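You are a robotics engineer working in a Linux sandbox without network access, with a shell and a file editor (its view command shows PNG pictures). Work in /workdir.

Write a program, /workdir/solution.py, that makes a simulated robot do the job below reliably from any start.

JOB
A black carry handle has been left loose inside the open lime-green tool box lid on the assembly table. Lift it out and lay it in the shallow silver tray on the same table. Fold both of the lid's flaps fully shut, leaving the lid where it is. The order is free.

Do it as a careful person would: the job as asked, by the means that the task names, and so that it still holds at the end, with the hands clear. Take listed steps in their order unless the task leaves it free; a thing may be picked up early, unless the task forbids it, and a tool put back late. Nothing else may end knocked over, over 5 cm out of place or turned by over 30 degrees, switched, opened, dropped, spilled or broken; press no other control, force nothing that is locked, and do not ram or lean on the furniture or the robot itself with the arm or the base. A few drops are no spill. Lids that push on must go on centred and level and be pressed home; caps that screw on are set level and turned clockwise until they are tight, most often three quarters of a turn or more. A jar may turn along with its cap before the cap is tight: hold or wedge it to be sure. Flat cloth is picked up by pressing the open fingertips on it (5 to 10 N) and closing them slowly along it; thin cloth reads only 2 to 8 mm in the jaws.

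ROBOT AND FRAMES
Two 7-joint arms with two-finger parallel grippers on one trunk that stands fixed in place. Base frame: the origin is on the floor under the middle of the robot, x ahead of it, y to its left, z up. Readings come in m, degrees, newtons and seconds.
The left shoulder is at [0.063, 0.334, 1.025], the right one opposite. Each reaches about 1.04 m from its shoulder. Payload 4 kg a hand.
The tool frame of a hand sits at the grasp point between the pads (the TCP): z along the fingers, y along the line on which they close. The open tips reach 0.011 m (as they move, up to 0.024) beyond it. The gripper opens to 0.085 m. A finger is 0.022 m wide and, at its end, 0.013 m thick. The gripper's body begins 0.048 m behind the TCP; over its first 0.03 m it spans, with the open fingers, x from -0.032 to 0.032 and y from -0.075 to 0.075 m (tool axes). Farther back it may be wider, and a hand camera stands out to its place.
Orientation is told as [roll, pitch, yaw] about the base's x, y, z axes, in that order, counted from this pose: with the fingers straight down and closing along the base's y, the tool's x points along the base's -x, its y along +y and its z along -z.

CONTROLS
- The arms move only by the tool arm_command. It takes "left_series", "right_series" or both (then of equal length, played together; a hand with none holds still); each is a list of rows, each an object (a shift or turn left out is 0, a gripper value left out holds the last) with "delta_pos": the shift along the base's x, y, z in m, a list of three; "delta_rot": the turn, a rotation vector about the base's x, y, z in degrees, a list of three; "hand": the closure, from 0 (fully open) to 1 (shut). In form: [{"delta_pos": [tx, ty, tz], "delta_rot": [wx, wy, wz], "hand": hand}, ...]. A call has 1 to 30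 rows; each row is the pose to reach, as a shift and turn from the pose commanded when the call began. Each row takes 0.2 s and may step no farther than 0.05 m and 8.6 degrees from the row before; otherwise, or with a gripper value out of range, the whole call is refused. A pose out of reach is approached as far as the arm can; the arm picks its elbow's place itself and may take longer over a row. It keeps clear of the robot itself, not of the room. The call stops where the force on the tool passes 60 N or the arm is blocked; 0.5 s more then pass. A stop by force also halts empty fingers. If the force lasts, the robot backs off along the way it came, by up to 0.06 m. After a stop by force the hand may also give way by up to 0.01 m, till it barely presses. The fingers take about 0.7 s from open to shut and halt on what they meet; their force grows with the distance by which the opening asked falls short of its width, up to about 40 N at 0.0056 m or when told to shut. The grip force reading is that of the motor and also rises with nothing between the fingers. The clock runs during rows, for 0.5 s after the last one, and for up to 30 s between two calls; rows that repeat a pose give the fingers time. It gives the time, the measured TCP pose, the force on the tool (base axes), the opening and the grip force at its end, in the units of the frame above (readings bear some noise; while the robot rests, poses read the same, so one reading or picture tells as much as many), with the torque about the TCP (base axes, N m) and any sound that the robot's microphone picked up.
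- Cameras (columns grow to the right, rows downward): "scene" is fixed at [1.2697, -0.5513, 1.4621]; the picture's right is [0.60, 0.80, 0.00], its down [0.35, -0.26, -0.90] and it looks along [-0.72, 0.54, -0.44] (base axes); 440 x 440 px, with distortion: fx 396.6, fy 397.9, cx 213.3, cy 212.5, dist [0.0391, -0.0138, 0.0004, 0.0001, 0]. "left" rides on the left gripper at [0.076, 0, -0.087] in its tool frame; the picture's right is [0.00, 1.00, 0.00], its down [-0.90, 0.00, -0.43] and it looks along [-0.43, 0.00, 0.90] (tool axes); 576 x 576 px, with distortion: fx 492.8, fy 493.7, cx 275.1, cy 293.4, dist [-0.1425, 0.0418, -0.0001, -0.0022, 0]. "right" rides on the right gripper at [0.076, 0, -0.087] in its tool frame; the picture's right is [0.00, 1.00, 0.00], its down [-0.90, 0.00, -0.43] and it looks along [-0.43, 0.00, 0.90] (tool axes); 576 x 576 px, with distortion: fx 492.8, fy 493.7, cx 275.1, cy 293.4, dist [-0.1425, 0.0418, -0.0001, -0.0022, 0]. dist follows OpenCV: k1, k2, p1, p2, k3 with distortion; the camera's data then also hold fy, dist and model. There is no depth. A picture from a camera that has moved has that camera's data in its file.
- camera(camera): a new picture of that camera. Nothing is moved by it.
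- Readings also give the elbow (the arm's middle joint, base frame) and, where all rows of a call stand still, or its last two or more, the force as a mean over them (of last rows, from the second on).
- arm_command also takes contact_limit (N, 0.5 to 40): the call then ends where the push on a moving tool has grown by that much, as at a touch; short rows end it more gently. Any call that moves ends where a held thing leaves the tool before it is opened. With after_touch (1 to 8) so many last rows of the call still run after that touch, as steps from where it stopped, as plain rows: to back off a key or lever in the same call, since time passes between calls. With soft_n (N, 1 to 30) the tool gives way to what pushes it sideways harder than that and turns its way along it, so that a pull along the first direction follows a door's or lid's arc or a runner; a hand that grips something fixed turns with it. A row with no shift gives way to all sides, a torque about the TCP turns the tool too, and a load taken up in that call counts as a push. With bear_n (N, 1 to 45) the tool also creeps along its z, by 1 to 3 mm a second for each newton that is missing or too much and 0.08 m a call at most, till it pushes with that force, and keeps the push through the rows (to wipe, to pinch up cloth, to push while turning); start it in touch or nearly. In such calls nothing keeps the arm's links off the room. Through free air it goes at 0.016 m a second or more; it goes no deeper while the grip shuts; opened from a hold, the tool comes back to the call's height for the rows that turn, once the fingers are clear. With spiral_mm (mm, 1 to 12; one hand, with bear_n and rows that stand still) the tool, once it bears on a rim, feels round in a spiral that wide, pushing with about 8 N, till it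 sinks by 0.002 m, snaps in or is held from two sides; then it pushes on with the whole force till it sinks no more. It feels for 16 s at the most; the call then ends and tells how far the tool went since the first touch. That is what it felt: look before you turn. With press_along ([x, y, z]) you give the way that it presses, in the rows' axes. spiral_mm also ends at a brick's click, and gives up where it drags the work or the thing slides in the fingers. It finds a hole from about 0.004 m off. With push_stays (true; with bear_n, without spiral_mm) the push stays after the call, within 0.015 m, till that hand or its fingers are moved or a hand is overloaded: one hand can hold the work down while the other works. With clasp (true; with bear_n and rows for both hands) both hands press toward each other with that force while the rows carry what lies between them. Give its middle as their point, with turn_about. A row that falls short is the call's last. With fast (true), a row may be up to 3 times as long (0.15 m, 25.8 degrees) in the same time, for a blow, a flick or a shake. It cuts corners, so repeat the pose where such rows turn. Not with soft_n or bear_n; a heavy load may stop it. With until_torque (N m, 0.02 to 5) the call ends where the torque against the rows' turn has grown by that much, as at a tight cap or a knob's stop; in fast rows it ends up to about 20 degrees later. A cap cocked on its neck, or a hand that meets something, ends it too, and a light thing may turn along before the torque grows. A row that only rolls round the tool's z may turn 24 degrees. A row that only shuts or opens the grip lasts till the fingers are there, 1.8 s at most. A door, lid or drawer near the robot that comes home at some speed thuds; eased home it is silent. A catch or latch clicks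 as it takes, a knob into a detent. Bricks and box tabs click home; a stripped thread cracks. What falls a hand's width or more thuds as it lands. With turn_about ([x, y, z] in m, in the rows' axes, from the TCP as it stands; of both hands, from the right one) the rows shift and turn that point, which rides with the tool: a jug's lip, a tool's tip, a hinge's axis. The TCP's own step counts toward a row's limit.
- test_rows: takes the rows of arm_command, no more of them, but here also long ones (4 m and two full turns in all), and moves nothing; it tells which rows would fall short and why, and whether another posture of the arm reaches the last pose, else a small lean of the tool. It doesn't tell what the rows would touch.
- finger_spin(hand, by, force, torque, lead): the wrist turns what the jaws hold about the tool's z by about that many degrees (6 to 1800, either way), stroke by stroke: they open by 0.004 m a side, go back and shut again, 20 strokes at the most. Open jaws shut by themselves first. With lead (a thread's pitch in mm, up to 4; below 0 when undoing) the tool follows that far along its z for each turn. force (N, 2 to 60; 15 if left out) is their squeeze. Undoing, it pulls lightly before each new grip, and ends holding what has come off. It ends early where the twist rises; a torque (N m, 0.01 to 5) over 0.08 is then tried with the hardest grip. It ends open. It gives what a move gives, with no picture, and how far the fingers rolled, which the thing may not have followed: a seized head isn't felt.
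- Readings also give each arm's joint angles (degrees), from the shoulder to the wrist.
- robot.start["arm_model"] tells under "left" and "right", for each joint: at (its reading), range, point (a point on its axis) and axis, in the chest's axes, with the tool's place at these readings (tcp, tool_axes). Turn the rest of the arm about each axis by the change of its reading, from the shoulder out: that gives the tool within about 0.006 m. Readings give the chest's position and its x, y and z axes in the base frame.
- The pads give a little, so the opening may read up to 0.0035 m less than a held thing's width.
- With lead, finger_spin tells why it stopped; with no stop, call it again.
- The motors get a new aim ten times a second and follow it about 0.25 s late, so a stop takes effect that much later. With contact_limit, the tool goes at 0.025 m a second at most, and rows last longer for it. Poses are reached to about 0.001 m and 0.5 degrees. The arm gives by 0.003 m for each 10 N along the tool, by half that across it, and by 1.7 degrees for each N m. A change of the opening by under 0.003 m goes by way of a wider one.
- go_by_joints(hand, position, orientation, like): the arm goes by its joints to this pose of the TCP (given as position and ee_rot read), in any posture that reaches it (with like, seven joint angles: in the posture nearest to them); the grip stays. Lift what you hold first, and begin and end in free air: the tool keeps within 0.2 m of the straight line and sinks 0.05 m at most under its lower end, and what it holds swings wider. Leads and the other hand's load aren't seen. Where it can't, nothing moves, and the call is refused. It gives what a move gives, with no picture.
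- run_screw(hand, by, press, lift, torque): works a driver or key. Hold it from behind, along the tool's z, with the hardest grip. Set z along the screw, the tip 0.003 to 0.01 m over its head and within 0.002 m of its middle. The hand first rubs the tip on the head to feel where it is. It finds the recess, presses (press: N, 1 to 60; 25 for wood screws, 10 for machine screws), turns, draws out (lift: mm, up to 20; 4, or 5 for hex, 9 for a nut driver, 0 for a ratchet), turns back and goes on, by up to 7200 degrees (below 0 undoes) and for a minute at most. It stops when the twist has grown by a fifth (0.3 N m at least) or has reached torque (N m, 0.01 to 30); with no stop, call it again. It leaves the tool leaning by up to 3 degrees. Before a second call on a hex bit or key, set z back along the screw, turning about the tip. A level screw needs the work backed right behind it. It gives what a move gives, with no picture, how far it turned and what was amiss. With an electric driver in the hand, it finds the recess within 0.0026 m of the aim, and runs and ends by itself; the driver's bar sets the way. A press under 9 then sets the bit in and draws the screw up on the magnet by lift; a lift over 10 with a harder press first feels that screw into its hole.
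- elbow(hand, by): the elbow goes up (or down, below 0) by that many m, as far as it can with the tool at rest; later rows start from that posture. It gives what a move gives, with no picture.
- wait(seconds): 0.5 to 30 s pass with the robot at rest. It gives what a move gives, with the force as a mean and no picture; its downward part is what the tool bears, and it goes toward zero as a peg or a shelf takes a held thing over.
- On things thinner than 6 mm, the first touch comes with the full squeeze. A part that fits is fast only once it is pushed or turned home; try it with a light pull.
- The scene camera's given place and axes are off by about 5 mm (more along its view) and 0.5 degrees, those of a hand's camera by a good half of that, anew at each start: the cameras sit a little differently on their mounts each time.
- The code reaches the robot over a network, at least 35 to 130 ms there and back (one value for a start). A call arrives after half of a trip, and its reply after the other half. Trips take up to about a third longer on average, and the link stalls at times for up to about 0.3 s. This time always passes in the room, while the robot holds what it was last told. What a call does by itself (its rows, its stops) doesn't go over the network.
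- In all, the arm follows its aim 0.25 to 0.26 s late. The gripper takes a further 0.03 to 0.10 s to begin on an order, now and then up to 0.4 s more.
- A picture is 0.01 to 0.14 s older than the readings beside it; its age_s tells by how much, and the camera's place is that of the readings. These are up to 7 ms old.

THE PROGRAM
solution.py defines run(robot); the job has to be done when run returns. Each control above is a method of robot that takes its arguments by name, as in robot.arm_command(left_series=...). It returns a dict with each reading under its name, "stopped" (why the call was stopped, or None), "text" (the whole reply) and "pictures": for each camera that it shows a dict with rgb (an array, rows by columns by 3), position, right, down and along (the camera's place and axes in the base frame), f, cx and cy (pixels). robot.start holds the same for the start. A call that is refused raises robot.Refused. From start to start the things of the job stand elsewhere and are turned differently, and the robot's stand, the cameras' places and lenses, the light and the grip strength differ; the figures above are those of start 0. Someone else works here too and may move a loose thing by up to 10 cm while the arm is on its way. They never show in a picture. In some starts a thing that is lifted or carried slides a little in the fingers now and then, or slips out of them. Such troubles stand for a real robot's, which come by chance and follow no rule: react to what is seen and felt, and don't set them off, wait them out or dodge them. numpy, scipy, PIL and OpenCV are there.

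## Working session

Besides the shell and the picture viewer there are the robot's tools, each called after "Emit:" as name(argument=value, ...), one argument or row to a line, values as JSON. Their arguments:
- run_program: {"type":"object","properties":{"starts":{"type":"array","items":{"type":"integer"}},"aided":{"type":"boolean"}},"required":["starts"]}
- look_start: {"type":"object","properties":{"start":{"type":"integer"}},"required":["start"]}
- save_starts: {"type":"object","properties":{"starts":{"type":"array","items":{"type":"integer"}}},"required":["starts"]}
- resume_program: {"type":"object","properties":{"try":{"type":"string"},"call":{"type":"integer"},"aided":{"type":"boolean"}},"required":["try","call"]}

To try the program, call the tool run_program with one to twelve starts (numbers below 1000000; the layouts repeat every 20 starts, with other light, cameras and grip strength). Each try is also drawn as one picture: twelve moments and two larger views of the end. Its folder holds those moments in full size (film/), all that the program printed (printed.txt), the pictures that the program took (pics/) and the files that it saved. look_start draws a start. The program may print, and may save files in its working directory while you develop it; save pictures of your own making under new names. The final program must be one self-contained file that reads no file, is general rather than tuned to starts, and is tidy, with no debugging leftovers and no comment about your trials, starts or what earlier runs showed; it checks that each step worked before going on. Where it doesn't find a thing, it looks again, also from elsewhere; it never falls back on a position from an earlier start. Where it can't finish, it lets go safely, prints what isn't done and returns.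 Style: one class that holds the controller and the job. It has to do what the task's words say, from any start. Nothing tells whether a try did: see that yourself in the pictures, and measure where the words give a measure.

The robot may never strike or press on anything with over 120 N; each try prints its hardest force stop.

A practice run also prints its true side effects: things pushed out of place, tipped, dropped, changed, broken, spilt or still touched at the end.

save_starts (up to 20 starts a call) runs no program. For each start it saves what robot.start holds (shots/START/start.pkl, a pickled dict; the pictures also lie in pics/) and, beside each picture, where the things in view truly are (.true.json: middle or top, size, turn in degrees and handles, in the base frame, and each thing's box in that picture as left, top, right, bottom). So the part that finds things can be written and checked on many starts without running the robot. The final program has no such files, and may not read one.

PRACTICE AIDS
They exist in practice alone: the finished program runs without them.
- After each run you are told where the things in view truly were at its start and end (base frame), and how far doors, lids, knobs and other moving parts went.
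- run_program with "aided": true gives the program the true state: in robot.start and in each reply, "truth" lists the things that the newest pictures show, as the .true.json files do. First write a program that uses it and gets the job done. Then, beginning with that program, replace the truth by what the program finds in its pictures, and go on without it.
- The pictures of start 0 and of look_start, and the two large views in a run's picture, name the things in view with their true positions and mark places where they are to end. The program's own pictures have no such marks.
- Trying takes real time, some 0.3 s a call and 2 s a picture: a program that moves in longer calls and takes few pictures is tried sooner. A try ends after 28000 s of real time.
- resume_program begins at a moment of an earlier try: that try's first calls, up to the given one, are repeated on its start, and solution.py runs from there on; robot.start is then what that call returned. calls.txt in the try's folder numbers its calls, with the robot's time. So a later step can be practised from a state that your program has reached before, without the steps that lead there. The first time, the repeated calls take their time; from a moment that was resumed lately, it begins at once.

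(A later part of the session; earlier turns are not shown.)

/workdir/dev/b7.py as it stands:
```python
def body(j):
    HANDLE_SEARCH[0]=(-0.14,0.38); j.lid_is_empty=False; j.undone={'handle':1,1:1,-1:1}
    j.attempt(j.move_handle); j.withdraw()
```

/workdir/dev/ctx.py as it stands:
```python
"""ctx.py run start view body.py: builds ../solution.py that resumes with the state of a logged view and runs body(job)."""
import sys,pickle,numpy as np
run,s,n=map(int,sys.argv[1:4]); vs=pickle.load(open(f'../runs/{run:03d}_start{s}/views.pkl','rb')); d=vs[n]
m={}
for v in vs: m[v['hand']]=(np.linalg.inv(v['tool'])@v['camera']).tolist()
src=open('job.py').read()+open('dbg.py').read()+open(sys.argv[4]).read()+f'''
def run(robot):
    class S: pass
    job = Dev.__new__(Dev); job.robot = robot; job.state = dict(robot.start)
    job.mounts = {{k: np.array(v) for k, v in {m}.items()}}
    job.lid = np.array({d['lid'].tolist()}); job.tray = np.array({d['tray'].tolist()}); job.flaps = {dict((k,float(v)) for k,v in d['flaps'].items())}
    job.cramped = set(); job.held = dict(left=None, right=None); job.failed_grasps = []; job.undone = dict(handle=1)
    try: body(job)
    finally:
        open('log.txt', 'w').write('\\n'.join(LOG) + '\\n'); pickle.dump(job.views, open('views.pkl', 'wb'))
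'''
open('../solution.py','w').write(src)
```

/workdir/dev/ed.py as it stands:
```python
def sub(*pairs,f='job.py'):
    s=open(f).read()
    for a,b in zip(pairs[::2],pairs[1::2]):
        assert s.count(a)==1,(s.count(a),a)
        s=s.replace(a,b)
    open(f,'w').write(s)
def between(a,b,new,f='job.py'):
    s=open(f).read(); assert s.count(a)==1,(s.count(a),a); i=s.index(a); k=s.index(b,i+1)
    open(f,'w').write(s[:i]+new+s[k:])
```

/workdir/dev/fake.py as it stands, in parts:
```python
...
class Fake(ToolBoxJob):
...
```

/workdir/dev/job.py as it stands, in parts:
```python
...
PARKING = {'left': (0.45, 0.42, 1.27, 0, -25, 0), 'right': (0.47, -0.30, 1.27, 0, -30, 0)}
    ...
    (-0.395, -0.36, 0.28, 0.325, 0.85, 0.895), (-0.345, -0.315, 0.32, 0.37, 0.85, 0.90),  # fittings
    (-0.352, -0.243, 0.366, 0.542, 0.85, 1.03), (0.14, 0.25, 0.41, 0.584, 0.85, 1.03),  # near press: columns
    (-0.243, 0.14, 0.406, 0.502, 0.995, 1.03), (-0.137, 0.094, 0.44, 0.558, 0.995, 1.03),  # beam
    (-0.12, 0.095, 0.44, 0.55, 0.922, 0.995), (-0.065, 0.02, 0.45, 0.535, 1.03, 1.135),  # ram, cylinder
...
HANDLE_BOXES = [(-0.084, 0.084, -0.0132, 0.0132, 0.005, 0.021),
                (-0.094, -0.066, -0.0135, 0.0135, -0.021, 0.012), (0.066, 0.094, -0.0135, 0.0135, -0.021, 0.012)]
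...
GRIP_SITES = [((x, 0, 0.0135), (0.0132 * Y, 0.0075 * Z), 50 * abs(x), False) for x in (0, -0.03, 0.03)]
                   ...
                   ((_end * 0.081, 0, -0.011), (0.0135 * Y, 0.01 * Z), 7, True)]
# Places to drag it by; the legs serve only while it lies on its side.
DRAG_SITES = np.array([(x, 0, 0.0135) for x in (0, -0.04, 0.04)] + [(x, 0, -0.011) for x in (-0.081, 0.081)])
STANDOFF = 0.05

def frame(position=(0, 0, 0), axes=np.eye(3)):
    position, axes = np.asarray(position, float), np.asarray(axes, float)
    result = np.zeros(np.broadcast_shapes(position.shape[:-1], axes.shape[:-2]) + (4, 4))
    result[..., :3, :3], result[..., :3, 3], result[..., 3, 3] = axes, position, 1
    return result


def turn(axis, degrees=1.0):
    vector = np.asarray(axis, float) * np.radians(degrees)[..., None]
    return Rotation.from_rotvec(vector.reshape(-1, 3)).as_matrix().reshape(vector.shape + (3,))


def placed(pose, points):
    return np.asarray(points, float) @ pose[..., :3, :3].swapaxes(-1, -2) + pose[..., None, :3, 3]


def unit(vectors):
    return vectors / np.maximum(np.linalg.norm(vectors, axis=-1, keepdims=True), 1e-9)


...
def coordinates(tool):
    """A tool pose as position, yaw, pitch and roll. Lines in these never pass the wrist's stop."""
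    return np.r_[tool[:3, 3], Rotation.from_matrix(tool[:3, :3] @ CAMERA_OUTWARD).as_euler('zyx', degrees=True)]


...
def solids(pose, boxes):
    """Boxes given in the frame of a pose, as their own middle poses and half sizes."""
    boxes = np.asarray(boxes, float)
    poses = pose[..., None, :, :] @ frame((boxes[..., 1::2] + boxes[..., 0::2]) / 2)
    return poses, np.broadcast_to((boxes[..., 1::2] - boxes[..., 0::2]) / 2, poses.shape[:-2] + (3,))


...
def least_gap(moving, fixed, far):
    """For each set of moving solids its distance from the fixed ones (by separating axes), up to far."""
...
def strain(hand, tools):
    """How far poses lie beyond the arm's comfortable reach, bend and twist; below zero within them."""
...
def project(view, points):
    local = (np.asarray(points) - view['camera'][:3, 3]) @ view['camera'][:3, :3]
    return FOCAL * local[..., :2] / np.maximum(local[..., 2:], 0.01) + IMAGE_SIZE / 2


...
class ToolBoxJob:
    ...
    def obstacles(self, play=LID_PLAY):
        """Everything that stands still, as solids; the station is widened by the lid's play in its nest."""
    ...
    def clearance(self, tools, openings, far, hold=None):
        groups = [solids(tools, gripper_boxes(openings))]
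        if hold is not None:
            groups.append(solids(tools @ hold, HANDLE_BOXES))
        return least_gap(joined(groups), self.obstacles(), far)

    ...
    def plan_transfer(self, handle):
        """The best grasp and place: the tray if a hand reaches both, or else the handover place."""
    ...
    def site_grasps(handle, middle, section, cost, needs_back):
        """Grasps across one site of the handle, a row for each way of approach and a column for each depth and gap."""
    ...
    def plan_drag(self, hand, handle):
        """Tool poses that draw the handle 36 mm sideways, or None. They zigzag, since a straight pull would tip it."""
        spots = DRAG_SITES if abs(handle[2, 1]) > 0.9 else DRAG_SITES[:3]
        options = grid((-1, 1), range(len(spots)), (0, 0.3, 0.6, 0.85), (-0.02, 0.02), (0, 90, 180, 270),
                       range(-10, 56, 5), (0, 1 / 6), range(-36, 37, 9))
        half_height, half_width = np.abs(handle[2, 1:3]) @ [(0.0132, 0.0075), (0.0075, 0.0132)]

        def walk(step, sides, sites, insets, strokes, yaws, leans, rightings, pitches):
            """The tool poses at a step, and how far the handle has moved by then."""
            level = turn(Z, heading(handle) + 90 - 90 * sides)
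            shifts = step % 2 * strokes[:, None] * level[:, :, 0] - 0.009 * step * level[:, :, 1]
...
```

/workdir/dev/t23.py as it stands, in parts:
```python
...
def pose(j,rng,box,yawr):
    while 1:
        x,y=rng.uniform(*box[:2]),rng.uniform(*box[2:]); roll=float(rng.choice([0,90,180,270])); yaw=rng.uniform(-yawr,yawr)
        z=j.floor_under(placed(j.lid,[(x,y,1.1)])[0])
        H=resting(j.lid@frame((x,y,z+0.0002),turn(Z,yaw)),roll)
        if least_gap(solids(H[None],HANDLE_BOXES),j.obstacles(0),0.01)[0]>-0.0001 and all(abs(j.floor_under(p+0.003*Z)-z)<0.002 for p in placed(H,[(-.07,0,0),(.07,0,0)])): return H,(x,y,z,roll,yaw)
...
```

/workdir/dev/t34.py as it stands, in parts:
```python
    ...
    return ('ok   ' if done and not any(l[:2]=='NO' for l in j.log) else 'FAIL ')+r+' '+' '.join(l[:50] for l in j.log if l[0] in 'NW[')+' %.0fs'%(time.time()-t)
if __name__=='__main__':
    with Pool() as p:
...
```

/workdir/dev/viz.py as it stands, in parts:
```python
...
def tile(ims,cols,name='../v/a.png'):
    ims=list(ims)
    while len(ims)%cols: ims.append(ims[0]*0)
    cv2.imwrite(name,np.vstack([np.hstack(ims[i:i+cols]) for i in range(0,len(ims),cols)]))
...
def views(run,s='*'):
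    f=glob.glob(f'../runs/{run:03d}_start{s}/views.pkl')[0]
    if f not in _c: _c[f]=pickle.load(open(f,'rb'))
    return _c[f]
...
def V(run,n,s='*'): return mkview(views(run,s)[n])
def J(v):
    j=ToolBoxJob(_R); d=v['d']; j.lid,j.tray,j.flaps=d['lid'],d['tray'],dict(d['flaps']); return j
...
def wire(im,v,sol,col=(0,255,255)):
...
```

```bash
cd /workdir/dev; cat > t35.py <<'EOF'
from viz import *
ims=[]
for n in (3,4):
    v=V(40,n,105); j=J(v); L=j.lid
    H=L@frame((-0.1855,0.4196,0.871),turn(Z,29.1))
    im=np.uint8(v['rgb'][...,::-1]).copy(); wire(im,v,j.obstacles(0)); wire(im,v,solids(H,HANDLE_BOXES),(0,0,255)); ims.append(im)
tile(ims[:2],2)
print(least_gap(solids((frame(0.01*Z)@H)[None],HANDLE_BOXES),j.obstacles(0),0.01))
opts=[j.site_grasps(H,*s) for s in GRIP_SITES]
for k,(g,c,o,w) in enumerate(opts):
    if not len(g): continue
    g=g.reshape(-1,4,4);o=np.broadcast_to(o,c.shape).ravel();w=w.ravel()
    gap=np.min([j.clearance(g,o,0.02),j.clearance(g,w,0.02)],axis=0)
    for b in np.argsort(-gap)[:1]: print(k,gap[b].round(4),np.round(coordinates(np.linalg.inv(L)@g[b]),3).tolist(),[strain(h,g[b]).round(2) for h in PARKING])
EOF
python3 t35.py
```

```text
[-0.03120012]
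0 -0.0067 [-0.182, 0.408, 0.895, -159.019, 12.295, 43.192] [np.float64(0.13), np.float64(0.42)]
1 -0.0025 [-0.2, 0.392, 0.902, 21.767, 28.653, 40.967] [np.float64(0.6), np.float64(-0.16)]
2 -0.0136 [-0.159, 0.423, 0.897, 20.506, 2.94, 46.762] [np.float64(-0.1), np.float64(-0.22)]
```

View /workdir/v/a.png

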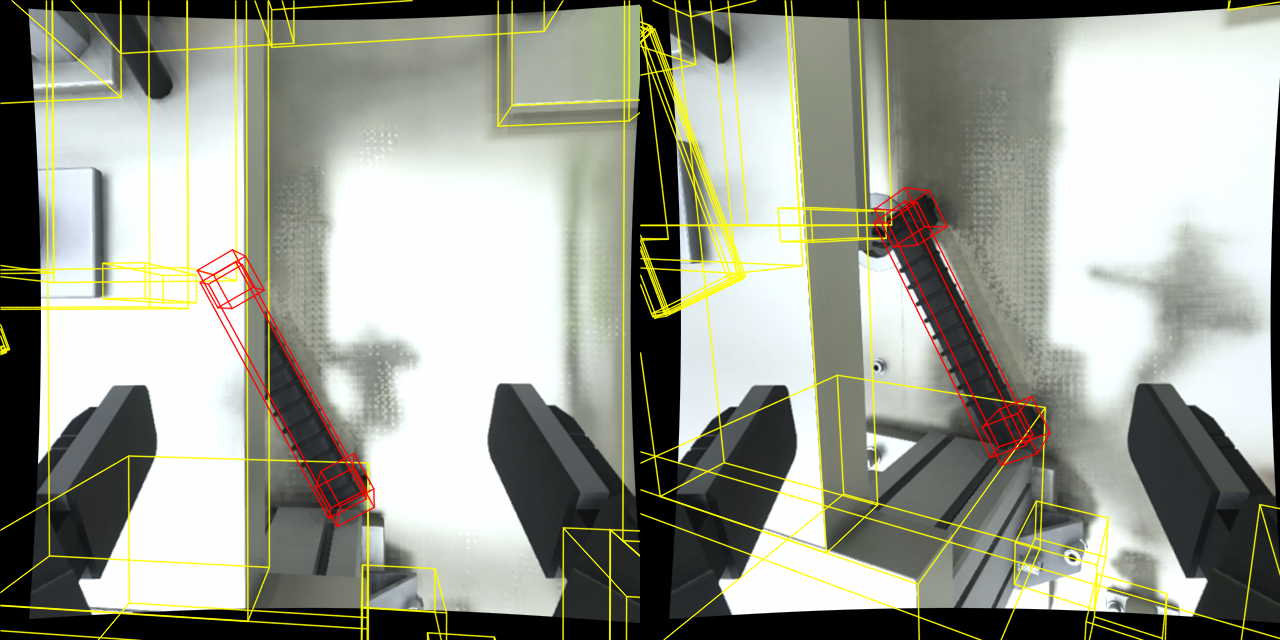

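```bash
cd /workdir/dev; cat > t40.py <<'EOF'
from viz import *
def rect(v,L,axis,val,r1,r2,px=2000):
    a,b=np.meshgrid(np.arange(*r1,1/px),np.arange(r2[1],r2[0],-1/px))
    c=0*a+val; pts={'z':(a,b,c),'y':(a,c,b),'x':(c,a,b)}[axis]
    q=np.float32(project(v,placed(L,np.dstack(pts).reshape(-1,3)))).reshape(*a.shape,2)
    o=cv2.remap(np.uint8(255*(v['rgb'][...,::-1]/255)**0.8*v['free'][...,None]),q[...,0],q[...,1],cv2.INTER_CUBIC)
    for x in np.arange(np.ceil(r1[0]*50),r1[1]*50):
        for y in np.arange(np.ceil(r2[0]*50),r2[1]*50):
            p=(round((x/50-r1[0])*px),round((r2[1]-y/50)*px)); big=x%5==0 and y%5==0
            cv2.circle(o,p,2 if big else 1,(0,0,255),-1)
            if big: cv2.putText(o,'%.1f,%.1f'%(x/50,y/50),p,0,0.4,(255,0,0))
    return o
def find(target,eye):
    out=[]
    for d in glob.glob('../runs/0[234]*/views.pkl'):
        run,s=d.split('/')[2].split('_start'); run=int(run)
        if run<21 or run in (36,37): continue
        for n,x in enumerate(views(run,s)):
            if x['lid'] is None or abs(x['lid'][0,3]*20-round(x['lid'][0,3]*20)-0.04)>0.06: continue
            C=np.linalg.inv(x['lid'])@x['camera']; q=project({'camera':C},np.array(target))
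            if np.abs(q-(320,270)).max()<210: out.append((np.linalg.norm(C[:3,3]-eye),run,s,n,C[:3,3].round(2)))
    return sorted(out,key=lambda o:o[0])
if __name__=='__main__':
    ims=[]
    for eye in ((-0.05,0.25,1.1),(-0.1,0.7,1.1),(-0.3,0.25,1.2),(-0.3,0.7,1.15)):
        o=find((-0.27,0.45,0.9),eye)[0]; print(o); v=V(o[1],o[3],o[2]); L=v['d']['lid']
        ims.append(rect(v,L,'z',0.85,(-0.42,-0.1),(0.31,0.61),1500))
    tile(ims,2)
EOF
python3 t40.py
```

```text
(np.float64(0.06074599067000519), 33, '16', 17, array([-0.11,  0.26,  1.12]))
(np.float64(0.21671275389726546), 35, '105', 13, array([-0.08,  0.73,  1.31]))
(np.float64(0.11766223911270844), 40, '105', 1, array([-0.19,  0.25,  1.16]))
(np.float64(0.19965673392329783), 22, '8', 35, array([-0.19,  0.68,  1.31]))
```

View /workdir/v/a.png

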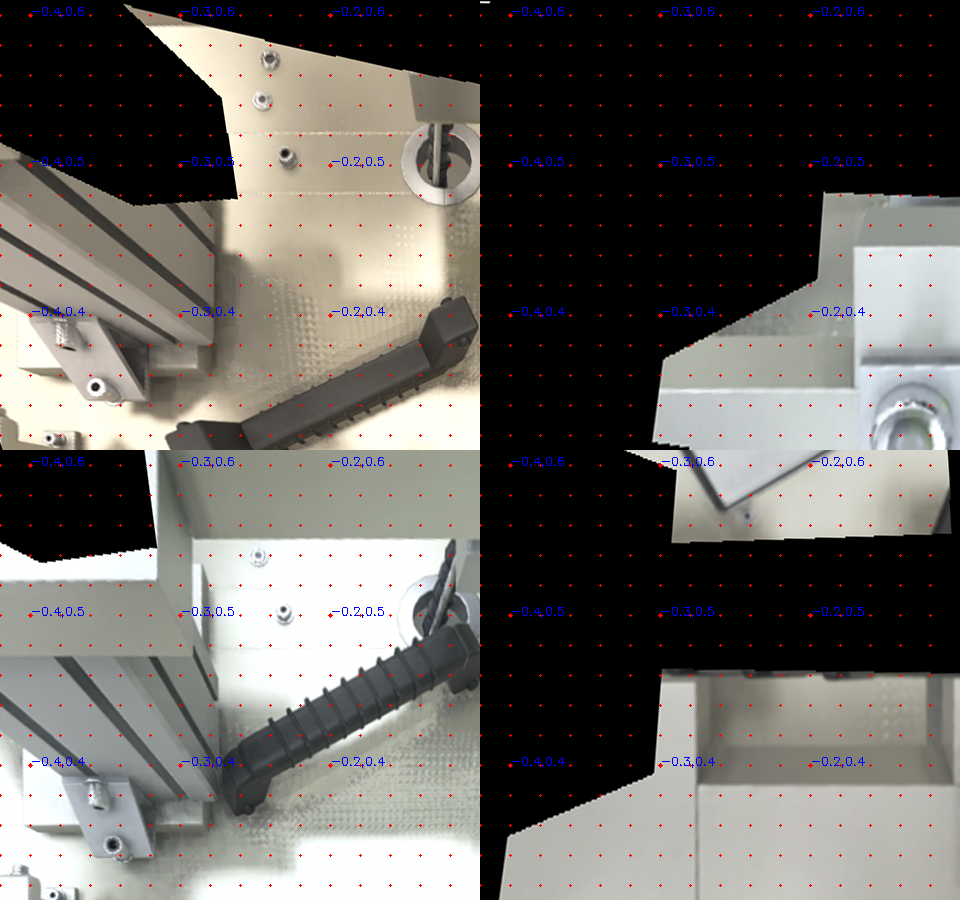

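```bash
cd /workdir/dev; cat > t41.py <<'EOF'
from t40 import *
ims=[]
for a in ((40,1,105),(40,3,105),(40,4,105),(22,35,8)):
    v=V(*a); ims.append(rect(v,v['d']['lid'],'z',1.03,(-0.40,-0.08),(0.33,0.59),1400))
for a in ((40,1,105),(33,17,16)):
    v=V(*a); ims.append(rect(v,v['d']['lid'],'y',0.378,(-0.40,-0.08),(0.82,1.08),1400))
tile([cv2.resize(i,(448,364)) for i in ims],3)
EOF
python3 t41.py
```

```text
(no output)
```

View /workdir/v/a.png

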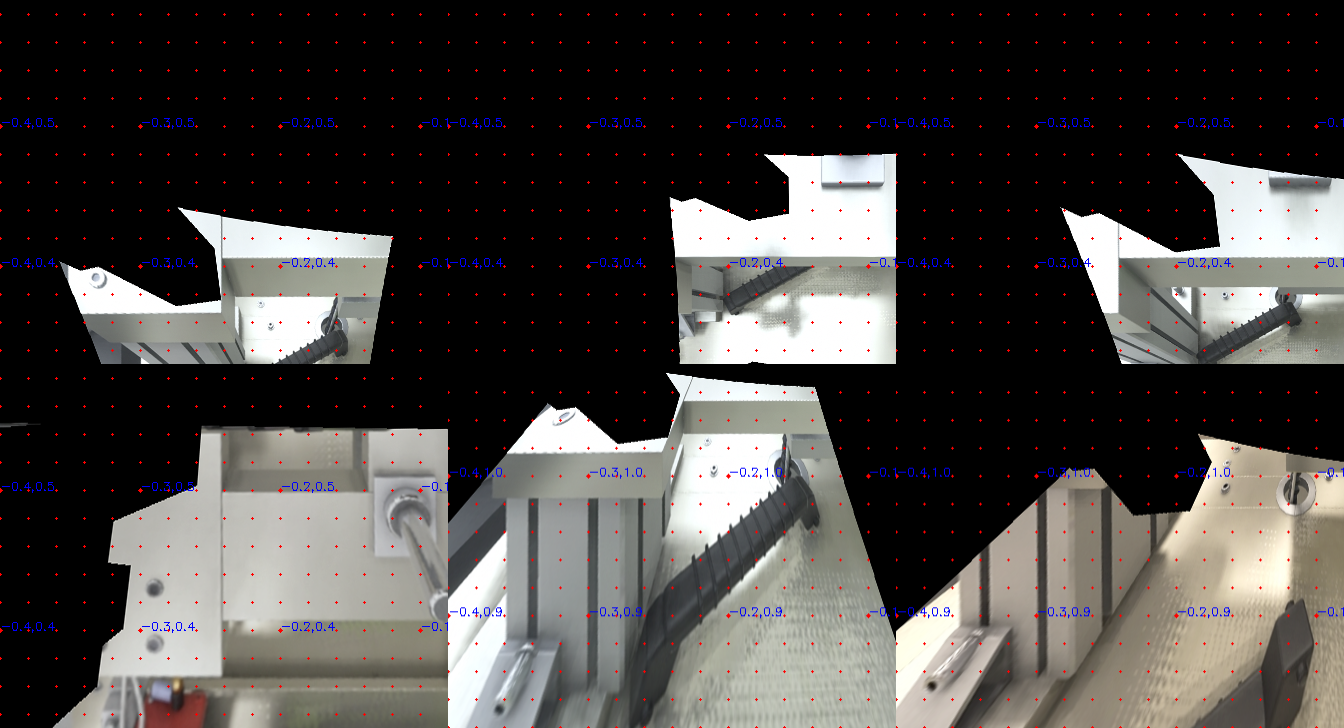

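```bash
cd /workdir/dev; cat > e.py <<'EOF'
from ed import *
sub("""    (-0.352, -0.243, 0.366, 0.542, 0.85, 1.03), (0.14, 0.25, 0.41, 0.584, 0.85, 1.03),  # near press: columns
""","""    (-0.358, -0.276, 0.377, 0.532, 0.85, 0.995), (0.14, 0.25, 0.41, 0.584, 0.85, 1.03),  # near press: columns
    (-0.405, -0.278, 0.357, 0.55, 0.85, 0.862), (-0.36, -0.243, 0.366, 0.542, 0.995, 1.03),  # foot, cap
""")
EOF
python3 e.py; cat > t37.py <<'EOF'
from viz import *
import time
def P(j,p): return j.lid@frame(p[:3],Rotation.from_euler('xyz',p[3:],degrees=True).as_matrix())
for p in ((-0.1237,0.436,0.8636,-90.2,0,11.5),(-0.1855,0.4196,0.871,0,0,29.1)):
  for n in (19,25):
    v=V(35,n,13); j=J(v); H=P(j,p); pl=j.plan_transfer(H); print(pl and (pl['hand'],pl['cost']))
    for hand in PARKING:
        t=time.time(); r=j.plan_drag(hand,H); print(p,n,hand,'%.0fs'%(time.time()-t), None if r is None else ([np.round(coordinates(np.linalg.inv(j.lid)@q),3).tolist() for q in r[[0]]], j.clearance(r,0.,0.02).round(4)))
EOF
python3 t37.py;  grep -n camera ../runs/040_start105/calls.txt | sed -n 13,22p | tr '\n' ' '
```

```text
('right', np.float64(44.77648646949049))
(-0.1237, 0.436, 0.8636, -90.2, 0, 11.5) 19 left 7s None
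(-0.1237, 0.436, 0.8636, -90.2, 0, 11.5) 19 right 5s ([[-0.198, 0.394, 0.902, -80.288, 25.131, 36.416]], array([0.001 , 0.0049, 0.0145, 0.0107, 0.0003]))
('right', np.float64(44.7764864694906))
(-0.1237, 0.436, 0.8636, -90.2, 0, 11.5) 25 left 7s None
(-0.1237, 0.436, 0.8636, -90.2, 0, 11.5) 25 right 5s ([[-0.198, 0.394, 0.902, -80.288, 25.131, 36.416]], array([0.001 , 0.0049, 0.0152, 0.0179, 0.0076]))
None
(-0.1855, 0.4196, 0.871, 0, 0, 29.1) 19 left 5s None
(-0.1855, 0.4196, 0.871, 0, 0, 29.1) 19 right 4s None
('right', np.float64(36.50256236379707))
(-0.1855, 0.4196, 0.871, 0, 0, 29.1) 25 left 4s None
(-0.1855, 0.4196, 0.871, 0, 0, 29.1) 25 right 4s ([[-0.211, 0.383, 0.916, -66.908, 18.217, 36.248]], array([0.0022, 0.0003, 0.0134, 0.0149, 0.0038]))
39:39 93.4 s camera 54:54 135.6 s camera 56:56 140.5 s camera 58:58 145.2 s camera 60:60 149.5 s camera 62:62 154.7 s camera 66:66 176.8 s camera 68:68 179.1 s camera 82:82 217.4 s camera 84:84 219.6 s camera 
```

```bash
cd /workdir/dev; sed -i 's/(-0.14,0.38)/(-0.17,0.39)/' b7.py; python3 ctx.py 35 105 10 b7.py
```

```text
(no output)
```

Emit:
resume_program(
  try="040_start105",
  call=62,
  aided=true,
)

```text
start 105: the program ran to its end; ended at 298 s after 45 calls; force stops 0; side effects: none; picture: runs/041_start105/film.png
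truly, at the start (base frame, m): carry handle middle [0.69, -0.205, 0.97], turned -90.0 degrees; left flap of lid number one middle [0.753, -0.155, 1.03], turned to 91.0 degrees (shut 0.0, open 98.0); right flap of lid number one middle [0.753, -0.403, 1.03], turned to 88.0 degrees (shut 0.0, open 98.0); left closing rod middle [0.598, -0.118, 0.981], turned to -0.0 degrees (shut 0.0, open 80.0); right press ram middle [0.728, 0.214, 0.948], slid to 0.0 (shut 0.0, open 0.05)
truly, at the end (base frame, m): carry handle middle [0.584, 0.152, 0.871], turned -61.0 degrees; left flap of lid number one middle [0.754, -0.2, 0.986], turned to -0.0 degrees (shut 0.0, open 98.0); right flap of lid number one middle [0.753, -0.359, 0.986], turned to -0.0 degrees (shut 0.0, open 98.0); right closing rod middle [0.598, -0.443, 0.981], turned to -0.0 degrees (shut 0.0, open 80.0); left closing rod middle [0.598, -0.118, 0.981], turned to -0.0 degrees (shut 0.0, open 80.0); tool box lid number one middle [0.752, -0.279, 0.967], turned -90.0 degrees
truly, parts that move: left flap of lid number one turns from 0 (shut) to 98 (open) degrees: 91 at the start, -0 to 91.1 on the way, -0 at the end; right flap of lid number one turns from 0 (shut) to 98 (open) degrees: 88 at the start, -0 to 88.2 on the way, -0 at the end; left closing rod turns from 0 (shut) to 80 (open) degrees: -0 at the start, -0 to -0 on the way, -0 at the end; right press ram slides from 0 (shut) to 50 (open) mm: 0 at the start, 0 to 0 on the way, 0 at the end; right closing rod turns from 0 (shut) to 80 (open) degrees: -0 at the start, -0 to -0 on the way, -0 at the end
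Stopped: there is no room to grip the handle.
```

```bash
cd /workdir; ./lg 041 105 | cut -c1-215
```

```text
#4 v2 find_handle -> P[-0.1679,0.4307,0.8711,0,0.0,29.2] q=0.67 TRUE [-0.1676,0.4309,0.871] yaw -61.0 tilt 0
#4 v2 plan_transfer 
#4 v2 drag_clear -> False 
#10 v4 find_lid [ 0.7513 -0.2795] 0.11 (90.789,87.945) TRUE [ 0.752 -0.28 ] 91.1 88.0
#26 v6 find_lid [ 0.7516 -0.2777] -0.02 (0.001,88.613) TRUE [ 0.752 -0.279] -0.0 88.2
#42 v8 find_handle -> P[-0.1678,0.4292,0.871,0,0.0,29.0] q=0.74 TRUE [-0.1678,0.4296,0.871] yaw -61.0 tilt 0
#42 v8 plan_transfer 
#42 v8 drag_clear -> False 
```

```bash
cd /workdir/dev; cat > e.py <<'EOF'
from ed import *
between("# Places to drag it by;","STANDOFF = 0.05","""# Places to drag it by, each with the range of its z axis's upward part in which that place is uppermost.
DRAG_SITES = [((x, 0, 0.0135), -1, 1) for x in (0, -0.035, 0.035)] + [((x, 0, 0.0135), -0.5, 1) for x in (-0.065, 0.065)]
DRAG_SITES += [((x, 0, -0.0135), -1, 0.5) for x in (-0.081, 0.081)]
""")
sub("spots = DRAG_SITES if abs(handle[2, 1]) > 0.9 else DRAG_SITES[:3]","spots = np.array([spot for spot, low, high in DRAG_SITES if low <= np.clip(handle[2, 2], -1, 1) <= high])")
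EOF
python3 e.py; cat > t42.py <<'EOF'
from t23 import *
def one(k):
    rng=np.random.default_rng(k); j=Fake(int(rng.integers(20))); H,d=pose(j,rng,eval(sys.argv[2]),float(sys.argv[3])); t=time.time(); log=[]
    for _ in range(5):
        p=j.plan_transfer(H)
        if p is None or p['grip_cost']>12:
            for hand in ('right','left'):
                r=j.plan_drag(hand,H)
                if r is not None: break
            if r is not None:
                H=frame(-0.036*unit(np.cross(Z,H[:3,0]))*np.sign((r[0,:3,3]-r[-1,:3,3])@np.cross(Z,H[:3,0])))@H; log.append('drag%s'%np.sign(r[-1,1,3]-r[0,1,3])); continue
        if p is not None: log.append('grip%.0f'%p['grip_cost']); break
        if j.flaps[1]>45: j.flaps={1:0.,-1:0.}; log.append('flaps'); continue
        log.append('NO'); break
    return ('ok   ' if log[-1][:4]=='grip' else 'FAIL ')+'k%d L%.2f '%(k,j.lid[0,3])+'%.3f %.3f %.3f roll %d yaw %d: '%d+' '.join(log)+' %.0fs'%(time.time()-t)
if __name__=='__main__':
    with Pool() as p:
        for r in p.imap(one,eval(sys.argv[1])): print(r,flush=True)
EOF
OMP_NUM_THREADS=1 timeout 575 python3 t42.py "range(70)" "(-0.24,-0.02,0.38,0.47)" 70 > t42.out; grep -c ^ok t42.out; grep "FAIL" t42.out | sort -k5 -n; grep ^ok t42.out | cut -d: -f2 | sed 's/ [0-9]*s$//; s/grip.*/grip/' | sort | uniq -c
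```

```text
70
      2  drag-1.0 drag-1.0 grip
      5  drag-1.0 grip
     63  grip
```

```bash
cd /workdir/dev; wc -l job.py; cat mk.sh; sed -n 1,330p job.py
```

```text
1159 job.py
#!/bin/sh
cd /workdir/dev; cat job.py dbg.py $@ > ../solution.py; python3 -m py_compile ../solution.py
"""Lay the carry handle from the tool box lid in the tray, then fold the lid's flaps shut.

The lid, the handle and the tray are found by fitting their outlines to pictures of the hand
cameras. Grasps and paths are chosen for their clearance from a box model of the work station,
which is anchored to the lid. What one hand cannot bring to the tray, it lays on the table for
the other. Lengths are in metres, angles in degrees, and poses are 4 x 4 matrices.
"""
import functools
import itertools

import cv2
import numpy as np
from scipy.optimize import minimize
from scipy.spatial.distance import cdist
from scipy.spatial.transform import Rotation

X, Y, Z = np.eye(3)

# The robot.
FINGERS_DOWN = np.diag([-1.0, 1.0, -1.0])
CAMERA_OUTWARD = np.diag([1.0, -1.0, -1.0])
LOOKING_DOWN = np.transpose([-Y, -X, -Z])
SHOULDERS = {'left': (0.063, 0.334, 1.025), 'right': (0.063, -0.334, 1.025)}
UPPER_ARM, FOREARM, WRIST = 0.42, 0.314, 0.3095
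ELBOW_UP = [0, 15, 0, 70, 0, 80, 0]
PARKING = {'left': (0.45, 0.42, 1.27, 0, -25, 0), 'right': (0.47, -0.30, 1.27, 0, -30, 0)}
FULL_OPEN = 0.085
PAD_PROFILE = [(0.011, -0.0265), (0.011, 0.006), (0.0103, 0.0085), (0.0085, 0.0103), (0.006, 0.011)]
PADS = [np.array([(sign * x, side * y, z) for x, z in PAD_PROFILE for sign in (-1, 1) for y in (0.0427, 0.0495)])
        for side in (-1, 1)]
FOCAL, IMAGE_SIZE = 480.0, 640

# The station, as boxes (x0, x1, y0, y1, z0, z1) in a frame on the floor under the lid's middle.
TABLE_TOP = 0.85
HINGE_Y, HINGE_Z, TAB_RADIUS, SHUT_FLAP_TOP = 0.124, 0.986, 0.101, 0.992
DIVIDER_Y, DIVIDER_TOP = 0.0325, 0.981
LID_BOXES = [
    (-0.209, 0.209, -0.125, 0.125, 0.940, 0.949),  # floor
    (-0.209, 0.209, -0.034, 0.034, 0.940, 0.955),  # floor of the middle channel
    (-0.209, -0.183, -0.125, 0.125, 0.945, 0.989), (0.183, 0.209, -0.125, 0.125, 0.945, 0.989),  # end rims
]
LID_BOXES_EITHER_SIDE = [
    (-0.183, 0.183, 0.119, 0.130, 0.945, 0.986),  # side wall
    (-0.183, 0.183, 0.031, 0.034, 0.945, DIVIDER_TOP),  # divider
    (0.057, 0.061, 0.034, 0.118, 0.945, 0.974),  # cross wall
    (-0.096, -0.076, 0.014, 0.031, 0.945, 0.966), (0.076, 0.096, 0.014, 0.031, 0.945, 0.966),  # clips
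]
FLAP_BOXES = [(-0.18, 0.18, 0, 0.09, -0.002, 0.007), (-0.021, 0.021, 0.08, TAB_RADIUS, 0, 0.007)]
STATION_BOXES = [
    (-0.45, 0.295, -0.314, 1.40, 0.75, TABLE_TOP),
    (-0.29, 0.29, -0.20, 0.197, 0.85, 0.878),  # fixture's base plate
    (-0.227, 0.227, -0.148, 0.148, 0.878, 0.945),  # nest
    (-0.011, 0.24, 0.194, 0.278, 0.85, 0.882), (0.04, 0.065, 0.255, 0.43, 0.87, 0.96),  # sensor bracket
    (0.215, 0.245, 0.155, 0.185, 0.878, 1.015),  # sensor post
    (-0.395, -0.36, 0.28, 0.325, 0.85, 0.895), (-0.345, -0.315, 0.32, 0.37, 0.85, 0.90),  # fittings
    (-0.358, -0.276, 0.377, 0.532, 0.85, 0.995), (0.14, 0.25, 0.41, 0.584, 0.85, 1.03),  # near press: columns
    (-0.405, -0.278, 0.357, 0.55, 0.85, 0.862), (-0.36, -0.243, 0.366, 0.542, 0.995, 1.03),  # foot, cap
    (-0.243, 0.14, 0.406, 0.502, 0.995, 1.03), (-0.137, 0.094, 0.44, 0.558, 0.995, 1.03),  # beam
    (-0.12, 0.095, 0.44, 0.55, 0.922, 0.995), (-0.065, 0.02, 0.45, 0.535, 1.03, 1.135),  # ram, cylinder
    (-0.125, 0.085, 0.475, 0.505, 1.03, 1.116), (-0.05, 0.02, 0.39, 0.45, 1.03, 1.12),  # guides, valves
    (-0.13, -0.11, 0.49, 0.515, 0.85, 0.93),  # spring pin
    (-0.36, -0.25, 0.93, 1.10, 0.85, 1.03), (0.13, 0.25, 0.93, 1.10, 0.85, 1.03),  # far press: columns
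    (-0.25, 0.13, 0.955, 1.05, 0.995, 1.03), (-0.137, 0.111, 0.892, 1.01, 0.995, 1.03),  # beam
    (-0.125, 0.11, 0.915, 1.01, 0.922, 0.995), (-0.05, 0.035, 0.915, 1.00, 1.03, 1.135),  # ram, cylinder
    (-0.115, 0.10, 0.94, 0.97, 1.03, 1.116),  # guides
]
STATION_BOXES_EITHER_SIDE = [
    (-0.265, 0.16, 0.163, 0.185, 0.972, 0.998), (-0.275, -0.26, 0.09, 0.20, 0.91, 1.02),  # closing rod, its disc
    (-0.39, -0.283, 0.04, 0.205, 0.85, 0.975), (-0.39, -0.283, 0.205, 0.235, 0.85, 0.93),  # its drive
    (0.15, 0.175, 0.165, 0.205, 0.878, 1.015),  # sensor post
]
LID_PLAY = 0.012
HANDOVER_SPOTS = list(itertools.product((-0.16, -0.19, -0.13), (0.31, 0.295, 0.325)))
TRAY_SEARCH = [(-0.15, 0.745), (-0.30, 0.75), (0.02, 0.74), (-0.20, 0.95), (-0.20, 0.32)]
HANDLE_SEARCH = [(-0.06, 0.07), (-0.16, 0.28), (-0.15, 0.74), (-0.06, -0.07), (0.10, 0.07), (-0.05, 0.22),
                 (-0.30, 0.20), (0.10, 0.32), (-0.22, 0.48), (-0.32, 0.66), (0.05, 0.70), (-0.06, -0.22)]

# The tray.
TRAY_HALF, TRAY_FLOOR, TRAY_RIM = (0.112, 0.057), 0.854, 0.866

# The handle: x along the bar, z from the feet to the bar.
BAR_SECTION = [(0.0117, 0.007), (0.0117, 0.0166), (0.009, 0.0193), (0.009, 0.0042)]
LEG_PROFILE = [(0.0617, 0.005), (0.073, -0.021), (0.090, -0.021), (0.0937, -0.0173), (0.084, 0.0114), (0.075, 0.0163)]
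HANDLE_PARTS = (
    [np.array([(x, side * y, z) for x in (-0.0707, 0.0707) for side in (-1, 1) for y, z in BAR_SECTION])]
    + [np.array([(end * x, y, z) for x, z in LEG_PROFILE for y in (-0.0105, 0.0105)]) for end in (-1, 1)])
HANDLE_BOXES = [(-0.084, 0.084, -0.0132, 0.0132, 0.005, 0.021),
                (-0.094, -0.066, -0.0135, 0.0135, -0.021, 0.012), (0.066, 0.094, -0.0135, 0.0135, -0.021, 0.012)]
HANDLE_POINTS = np.array([point for box in HANDLE_BOXES for point in itertools.product(box[:2], box[2:4], box[4:])])
BAR_MIDDLE = np.array([0, 0, 0.0135])
# Places to grip it: middle, half section (two vectors), cost, and whether it has to lie on its back for that.
GRIP_SITES = [((x, 0, 0.0135), (0.0132 * Y, 0.0075 * Z), 50 * abs(x), False) for x in (0, -0.03, 0.03)]
for _end in (-1, 1):
    _along, _across = np.array([(_end * 0.375, 0, -0.927), (_end * 0.927, 0, 0.375)]) * 0.0105
    GRIP_SITES += [((_end * 0.079, 0, -0.011), (0.0105 * Y, _across), 5, False),
                   ((_end * 0.079, 0, -0.011), (_across, _along), 5, True),
                   ((_end * 0.081, 0, -0.011), (0.0135 * Y, 0.01 * Z), 7, True)]
# Places to drag it by, each with the range of its z axis's upward part in which that place is uppermost.
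DRAG_SITES = [((x, 0, 0.0135), -1, 1) for x in (0, -0.035, 0.035)] + [((x, 0, 0.0135), -0.5, 1) for x in (-0.065, 0.065)]
DRAG_SITES += [((x, 0, -0.0135), -1, 0.5) for x in (-0.081, 0.081)]
STANDOFF = 0.05


def frame(position=(0, 0, 0), axes=np.eye(3)):
    position, axes = np.asarray(position, float), np.asarray(axes, float)
    result = np.zeros(np.broadcast_shapes(position.shape[:-1], axes.shape[:-2]) + (4, 4))
    result[..., :3, :3], result[..., :3, 3], result[..., 3, 3] = axes, position, 1
    return result


def turn(axis, degrees=1.0):
    vector = np.asarray(axis, float) * np.radians(degrees)[..., None]
    return Rotation.from_rotvec(vector.reshape(-1, 3)).as_matrix().reshape(vector.shape + (3,))


def placed(pose, points):
    return np.asarray(points, float) @ pose[..., :3, :3].swapaxes(-1, -2) + pose[..., None, :3, 3]


def unit(vectors):
    return vectors / np.maximum(np.linalg.norm(vectors, axis=-1, keepdims=True), 1e-9)


def angle_between(a, b):
    return np.degrees(np.arccos(np.clip((unit(a) * unit(b)).sum(axis=-1), -1, 1)))


def heading(pose):
    return np.degrees(np.arctan2(pose[1, 0], pose[0, 0]))


def grid(*ranges):
    """Every combination of the given values, one flat array for each."""
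    return [values.ravel() for values in np.meshgrid(*ranges, indexing='ij')]


def coordinates(tool):
    """A tool pose as position, yaw, pitch and roll. Lines in these never pass the wrist's stop."""
    return np.r_[tool[:3, 3], Rotation.from_matrix(tool[:3, :3] @ CAMERA_OUTWARD).as_euler('zyx', degrees=True)]


def tool_at(values):
    values = np.asarray(values, float)
    return frame(values[..., :3], Rotation.from_euler('zyx', values[..., 3:], degrees=True).as_matrix() @ CAMERA_OUTWARD)


def line_through(points, step):
    """Evenly spaced coordinates along the given ones, and the length; a degree counts as 5 mm."""
    points = np.array(points, float)
    moves = np.diff(points, axis=0)
    along = np.r_[0, np.cumsum(np.maximum(np.linalg.norm(moves[:, :3], axis=1), 0.005 * np.abs(moves[:, 3:]).sum(axis=1)))]
    stations = np.linspace(0, along[-1], int(along[-1] / step) + 2)
    return np.transpose([np.interp(stations, along, column) for column in points.T]), along[-1]


def corners(box):
    return np.array(list(itertools.product(box[0:2], box[2:4], box[4:6])), float)


def mirrored(boxes):
    return list(boxes) + [(x0, x1, -y1, -y0, z0, z1) for x0, x1, y0, y1, z0, z1 in boxes]


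def solids(pose, boxes):
    """Boxes given in the frame of a pose, as their own middle poses and half sizes."""
    boxes = np.asarray(boxes, float)
    poses = pose[..., None, :, :] @ frame((boxes[..., 1::2] + boxes[..., 0::2]) / 2)
    return poses, np.broadcast_to((boxes[..., 1::2] - boxes[..., 0::2]) / 2, poses.shape[:-2] + (3,))


def joined(groups):
    return np.concatenate([g[0] for g in groups], axis=-3), np.concatenate([g[1] for g in groups], axis=-2)


def least_gap(moving, fixed, far):
    """For each set of moving solids its distance from the fixed ones (by separating axes), up to far."""
    (poses, halves), (fixed_poses, fixed_halves) = moving, fixed
    gaps, radii = np.full(len(poses), far), np.linalg.norm(halves, axis=-1)
    for fixed_pose, fixed_half in zip(fixed_poses, fixed_halves):
        middles = (poses[..., :3, 3] - fixed_pose[:3, 3]) @ fixed_pose[:3, :3]
        rough = np.linalg.norm(np.maximum(np.abs(middles) - fixed_half, 0), axis=-1) - radii
        near = np.nonzero(rough < far)
        if not len(near[0]):
            continue
        own = poses[near][:, :3, :3].swapaxes(1, 2) @ fixed_pose[:3, :3]
        crossed = np.cross(own[:, :, None], np.eye(3)).reshape(-1, 9, 3)
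        axes = unit(np.concatenate([own, np.broadcast_to(np.eye(3), own.shape), crossed + 1e-6], axis=1))
        apart = (np.abs(axes @ middles[near][..., None]) - np.abs(axes @ own.swapaxes(1, 2)) @ halves[near][..., None])
        np.minimum.at(gaps, near[0], (apart[..., 0] - np.abs(axes) @ fixed_half).max(axis=1))
    return gaps


def cheapest(costs, extra_cost, batch):
    """Index and total of the cheapest candidate. The dear, never negative extra cost is worked out only as needed."""
    best, total, order = None, np.inf, np.argsort(costs)
    for start in range(0, len(order), batch):
        chosen = order[start:start + batch]
        chosen = chosen[costs[chosen] < total]
        if not len(chosen):
            break
        totals = costs[chosen] + extra_cost(chosen)
        if totals.min() < total:
            best, total = chosen[np.argmin(totals)], totals.min()
    return best, total


def tightness(gaps, wanted):
    """The cost of a gap that is narrower than wanted; without a gap it is infinite."""
    return np.where(gaps > 0, 8 * np.maximum(1 - gaps / wanted, 0) ** 2, np.inf)


def fingertip(width):
    """How far the fingertips reach beyond the TCP at an opening."""
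    return np.sqrt(0.05715 ** 2 - (np.asarray(width) / 2 - 0.0049) ** 2) - 0.032


def gripper_boxes(width):
    """The hand in its tool frame: fingers, knuckles and links first, then body, camera and wrist."""
    half = np.asarray(width, float) / 2
    knuckle = np.interp(2 * half, [0, 0.028, 0.04, 0.07, 0.085], [-0.0025, -0.0085, -0.0126, -0.0265, -0.039])
    boxes = mirrored([(-0.011, 0.011, half, half + 0.0135, -0.04, fingertip(width)),
                      (-0.014, 0.014, half + 0.026, half + 0.032, knuckle - 0.02, knuckle),
                      (-0.014, 0.014, half + 0.026, half + 0.0375, knuckle - 0.02, knuckle - 0.006)])
    boxes += [(-0.0195, 0.0195, -half - 0.028, half + 0.028, -0.08, np.minimum(-0.019, knuckle - 0.006)),
              (-0.032, 0.032, -0.04, 0.04, -0.08, -0.048), (-0.055, 0.055, -0.058, 0.058, -0.17, -0.079),
              (0.04, 0.10, -0.035, 0.035, -0.125, -0.068), (0.04, 0.07, -0.048, 0.048, -0.165, -0.125),
              (-0.065, 0.065, -0.065, 0.065, -0.38, -0.17)]
    return np.stack([np.stack(np.broadcast_arrays(half, *box)[1:], axis=-1) for box in boxes], axis=-2)


def strain(hand, tools):
    """How far poses lie beyond the arm's comfortable reach, bend and twist; below zero within them."""
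    fingers = tools[..., :3, 2]
    wrist = tools[..., :3, 3] - WRIST * fingers - SHOULDERS[hand]
    span, outward = np.linalg.norm(wrist, axis=-1, keepdims=True), unit(wrist)
    to_elbow = (UPPER_ARM ** 2 - FOREARM ** 2 + span ** 2) / (2 * span)
    rise = np.sqrt(np.maximum(UPPER_ARM ** 2 - to_elbow ** 2, 0))
    forearm = wrist - to_elbow * outward - rise * unit(Z - outward * outward[..., 2:])
    across = forearm - fingers * (forearm * fingers).sum(axis=-1, keepdims=True)
    return np.max([(span[..., 0] - 0.712) / 0.1, (0.3 - span[..., 0]) / 0.1, (angle_between(forearm, fingers) - 111) / 50,
                   (angle_between(across, tools[..., :3, 0]) - 135) / 50, (angle_between(fingers, -Z) - 58) / 50,
                   (angle_between(tools[..., :3, 0] * (1, 1, 0), X) - 150) / 50], axis=0)


def strain_cost(hand, tools):
    strains = strain(hand, tools)
    return np.where(strains > 0, np.inf, 5 * np.maximum(strains + 0.15, 0))


def flap_frame(side, angle):
    """The frame of a flap: x along its hinge, y toward its tab, z out of its outer face."""
    return frame((0, side * HINGE_Y, HINGE_Z), turn(X, -side * angle) @ np.diag([-side, -side, 1]))


def lid_parts(values):
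    """The lid as convex parts, from its x, y, yaw and the angles of its left and right flap."""
    parts = [corners((-0.2075, 0.2075, -0.125, 0.125, 0.95, 0.988)), corners((-0.18, 0.18, -0.1285, 0.1285, 0.95, 0.984))]
    for side, angle in ((1, values[3]), (-1, values[4])):
        profile = ((-0.176, 0), (0.176, 0), (0.176, 0.088), (-0.155, 0.088), (-0.176, 0.067))
        plate = [(-side * x, y, z) for x, y in profile for z in (-0.002, 0.0055)]
        parts += [placed(flap_frame(side, angle), part) for part in (plate, corners((-0.02, 0.02, 0.08, 0.099, 0.002, 0.006)))]
    return [placed(frame((values[0], values[1], 0), turn(Z, values[2])), part) for part in parts]


def resting(spots, roll, pitch=0.0):
    """Poses of the handle that touch the given poses of a floor, rolled about the bar and tilted."""
    axes = turn(Y, pitch) @ turn(X, roll)
    return spots @ frame(-(axes[..., 2, :] @ HANDLE_POINTS.T).min(axis=-1)[..., None] * Z, axes)


def project(view, points):
    local = (np.asarray(points) - view['camera'][:3, 3]) @ view['camera'][:3, :3]
    return FOCAL * local[..., :2] / np.maximum(local[..., 2:], 0.01) + IMAGE_SIZE / 2


def on_plane(view, pixel, height):
    ray = view['camera'][:3, :3] @ np.r_[(np.asarray(pixel) - IMAGE_SIZE / 2) / FOCAL, 1]
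    return view['camera'][:3, 3] + ray * (height - view['camera'][2, 3]) / ray[2]


def sample(image, pixels):
    pixels = np.asarray(pixels, np.float32)
    if not pixels.size:
        return np.zeros(pixels.shape[:-1], np.float32)
    return cv2.remap(image, pixels[..., 0], pixels[..., 1], cv2.INTER_LINEAR)


def silhouette(view, parts):
    mask = np.zeros((IMAGE_SIZE, IMAGE_SIZE), np.uint8)
    for part in parts:
        cv2.fillConvexPoly(mask, cv2.convexHull(np.int32(project(view, part) * 16)), 1, shift=4)
    return mask.astype(np.float32)


def hidden(eyes, points, screens):
    """Whether the lines of sight to the points pass through one of the solids."""
    poses, halves = screens
    eyes, points = np.broadcast_arrays(eyes, points + 0.006 * unit(eyes - points))
    start, end = (placed(np.linalg.inv(poses), p) for p in (eyes, points))
    with np.errstate(divide='ignore', invalid='ignore'):
        low, high = np.sort([(sign * halves[:, None] - start) / (end - start) for sign in (-1, 1)], axis=0)
    return (np.maximum(low.max(axis=-1), 0) < np.minimum(high.min(axis=-1), 1)).any(axis=0)


def outline(view, parts, screens):
    """Visible points on the outline of convex parts, as weights of their vertices, and outward normals."""
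    vertices = np.vstack(parts)
    flat, pick = project(view, vertices), np.eye(len(vertices))
    weights, normals, start = [], [], 0
    for part in parts:
        hull = start + cv2.convexHull(np.float32(flat[start:start + len(part)]), returnPoints=False)[:, 0]
        start += len(part)
        for a, b in zip(hull, np.roll(hull, -1)):
            run = flat[b] - flat[a]
            count = min(round(np.hypot(*run) / 4), 150)
            share = (np.arange(count)[:, None] + 0.5) / max(count, 1)
            weights.append(pick[a] * (1 - share) + pick[b] * share)
            normals += [(run[1], -run[0])] * count
    weights, normals = np.vstack(weights), unit(np.reshape(normals, (-1, 2)))
    probes = project(view, weights @ vertices)[:, None] + normals[:, None] * np.array([[-3], [2.5]])
    keep = (sample(silhouette(view, parts), probes)[:, 1] < 0.5) & (sample(view['free'], probes).min(axis=1) > 0.5)
    if screens is not None:
        keep[keep] = ~hidden(view['camera'][:3, 3], weights[keep] @ vertices, screens)
    return weights[keep], normals[keep]


def edge_offsets(image, pixels, normals, reach):
    """How far along each normal the image falls off most steeply, and by how much."""
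    offsets = np.arange(-reach - 2, reach + 3)
    profile = sample(image, pixels[:, None] + normals[:, None] * offsets[:, None])
```

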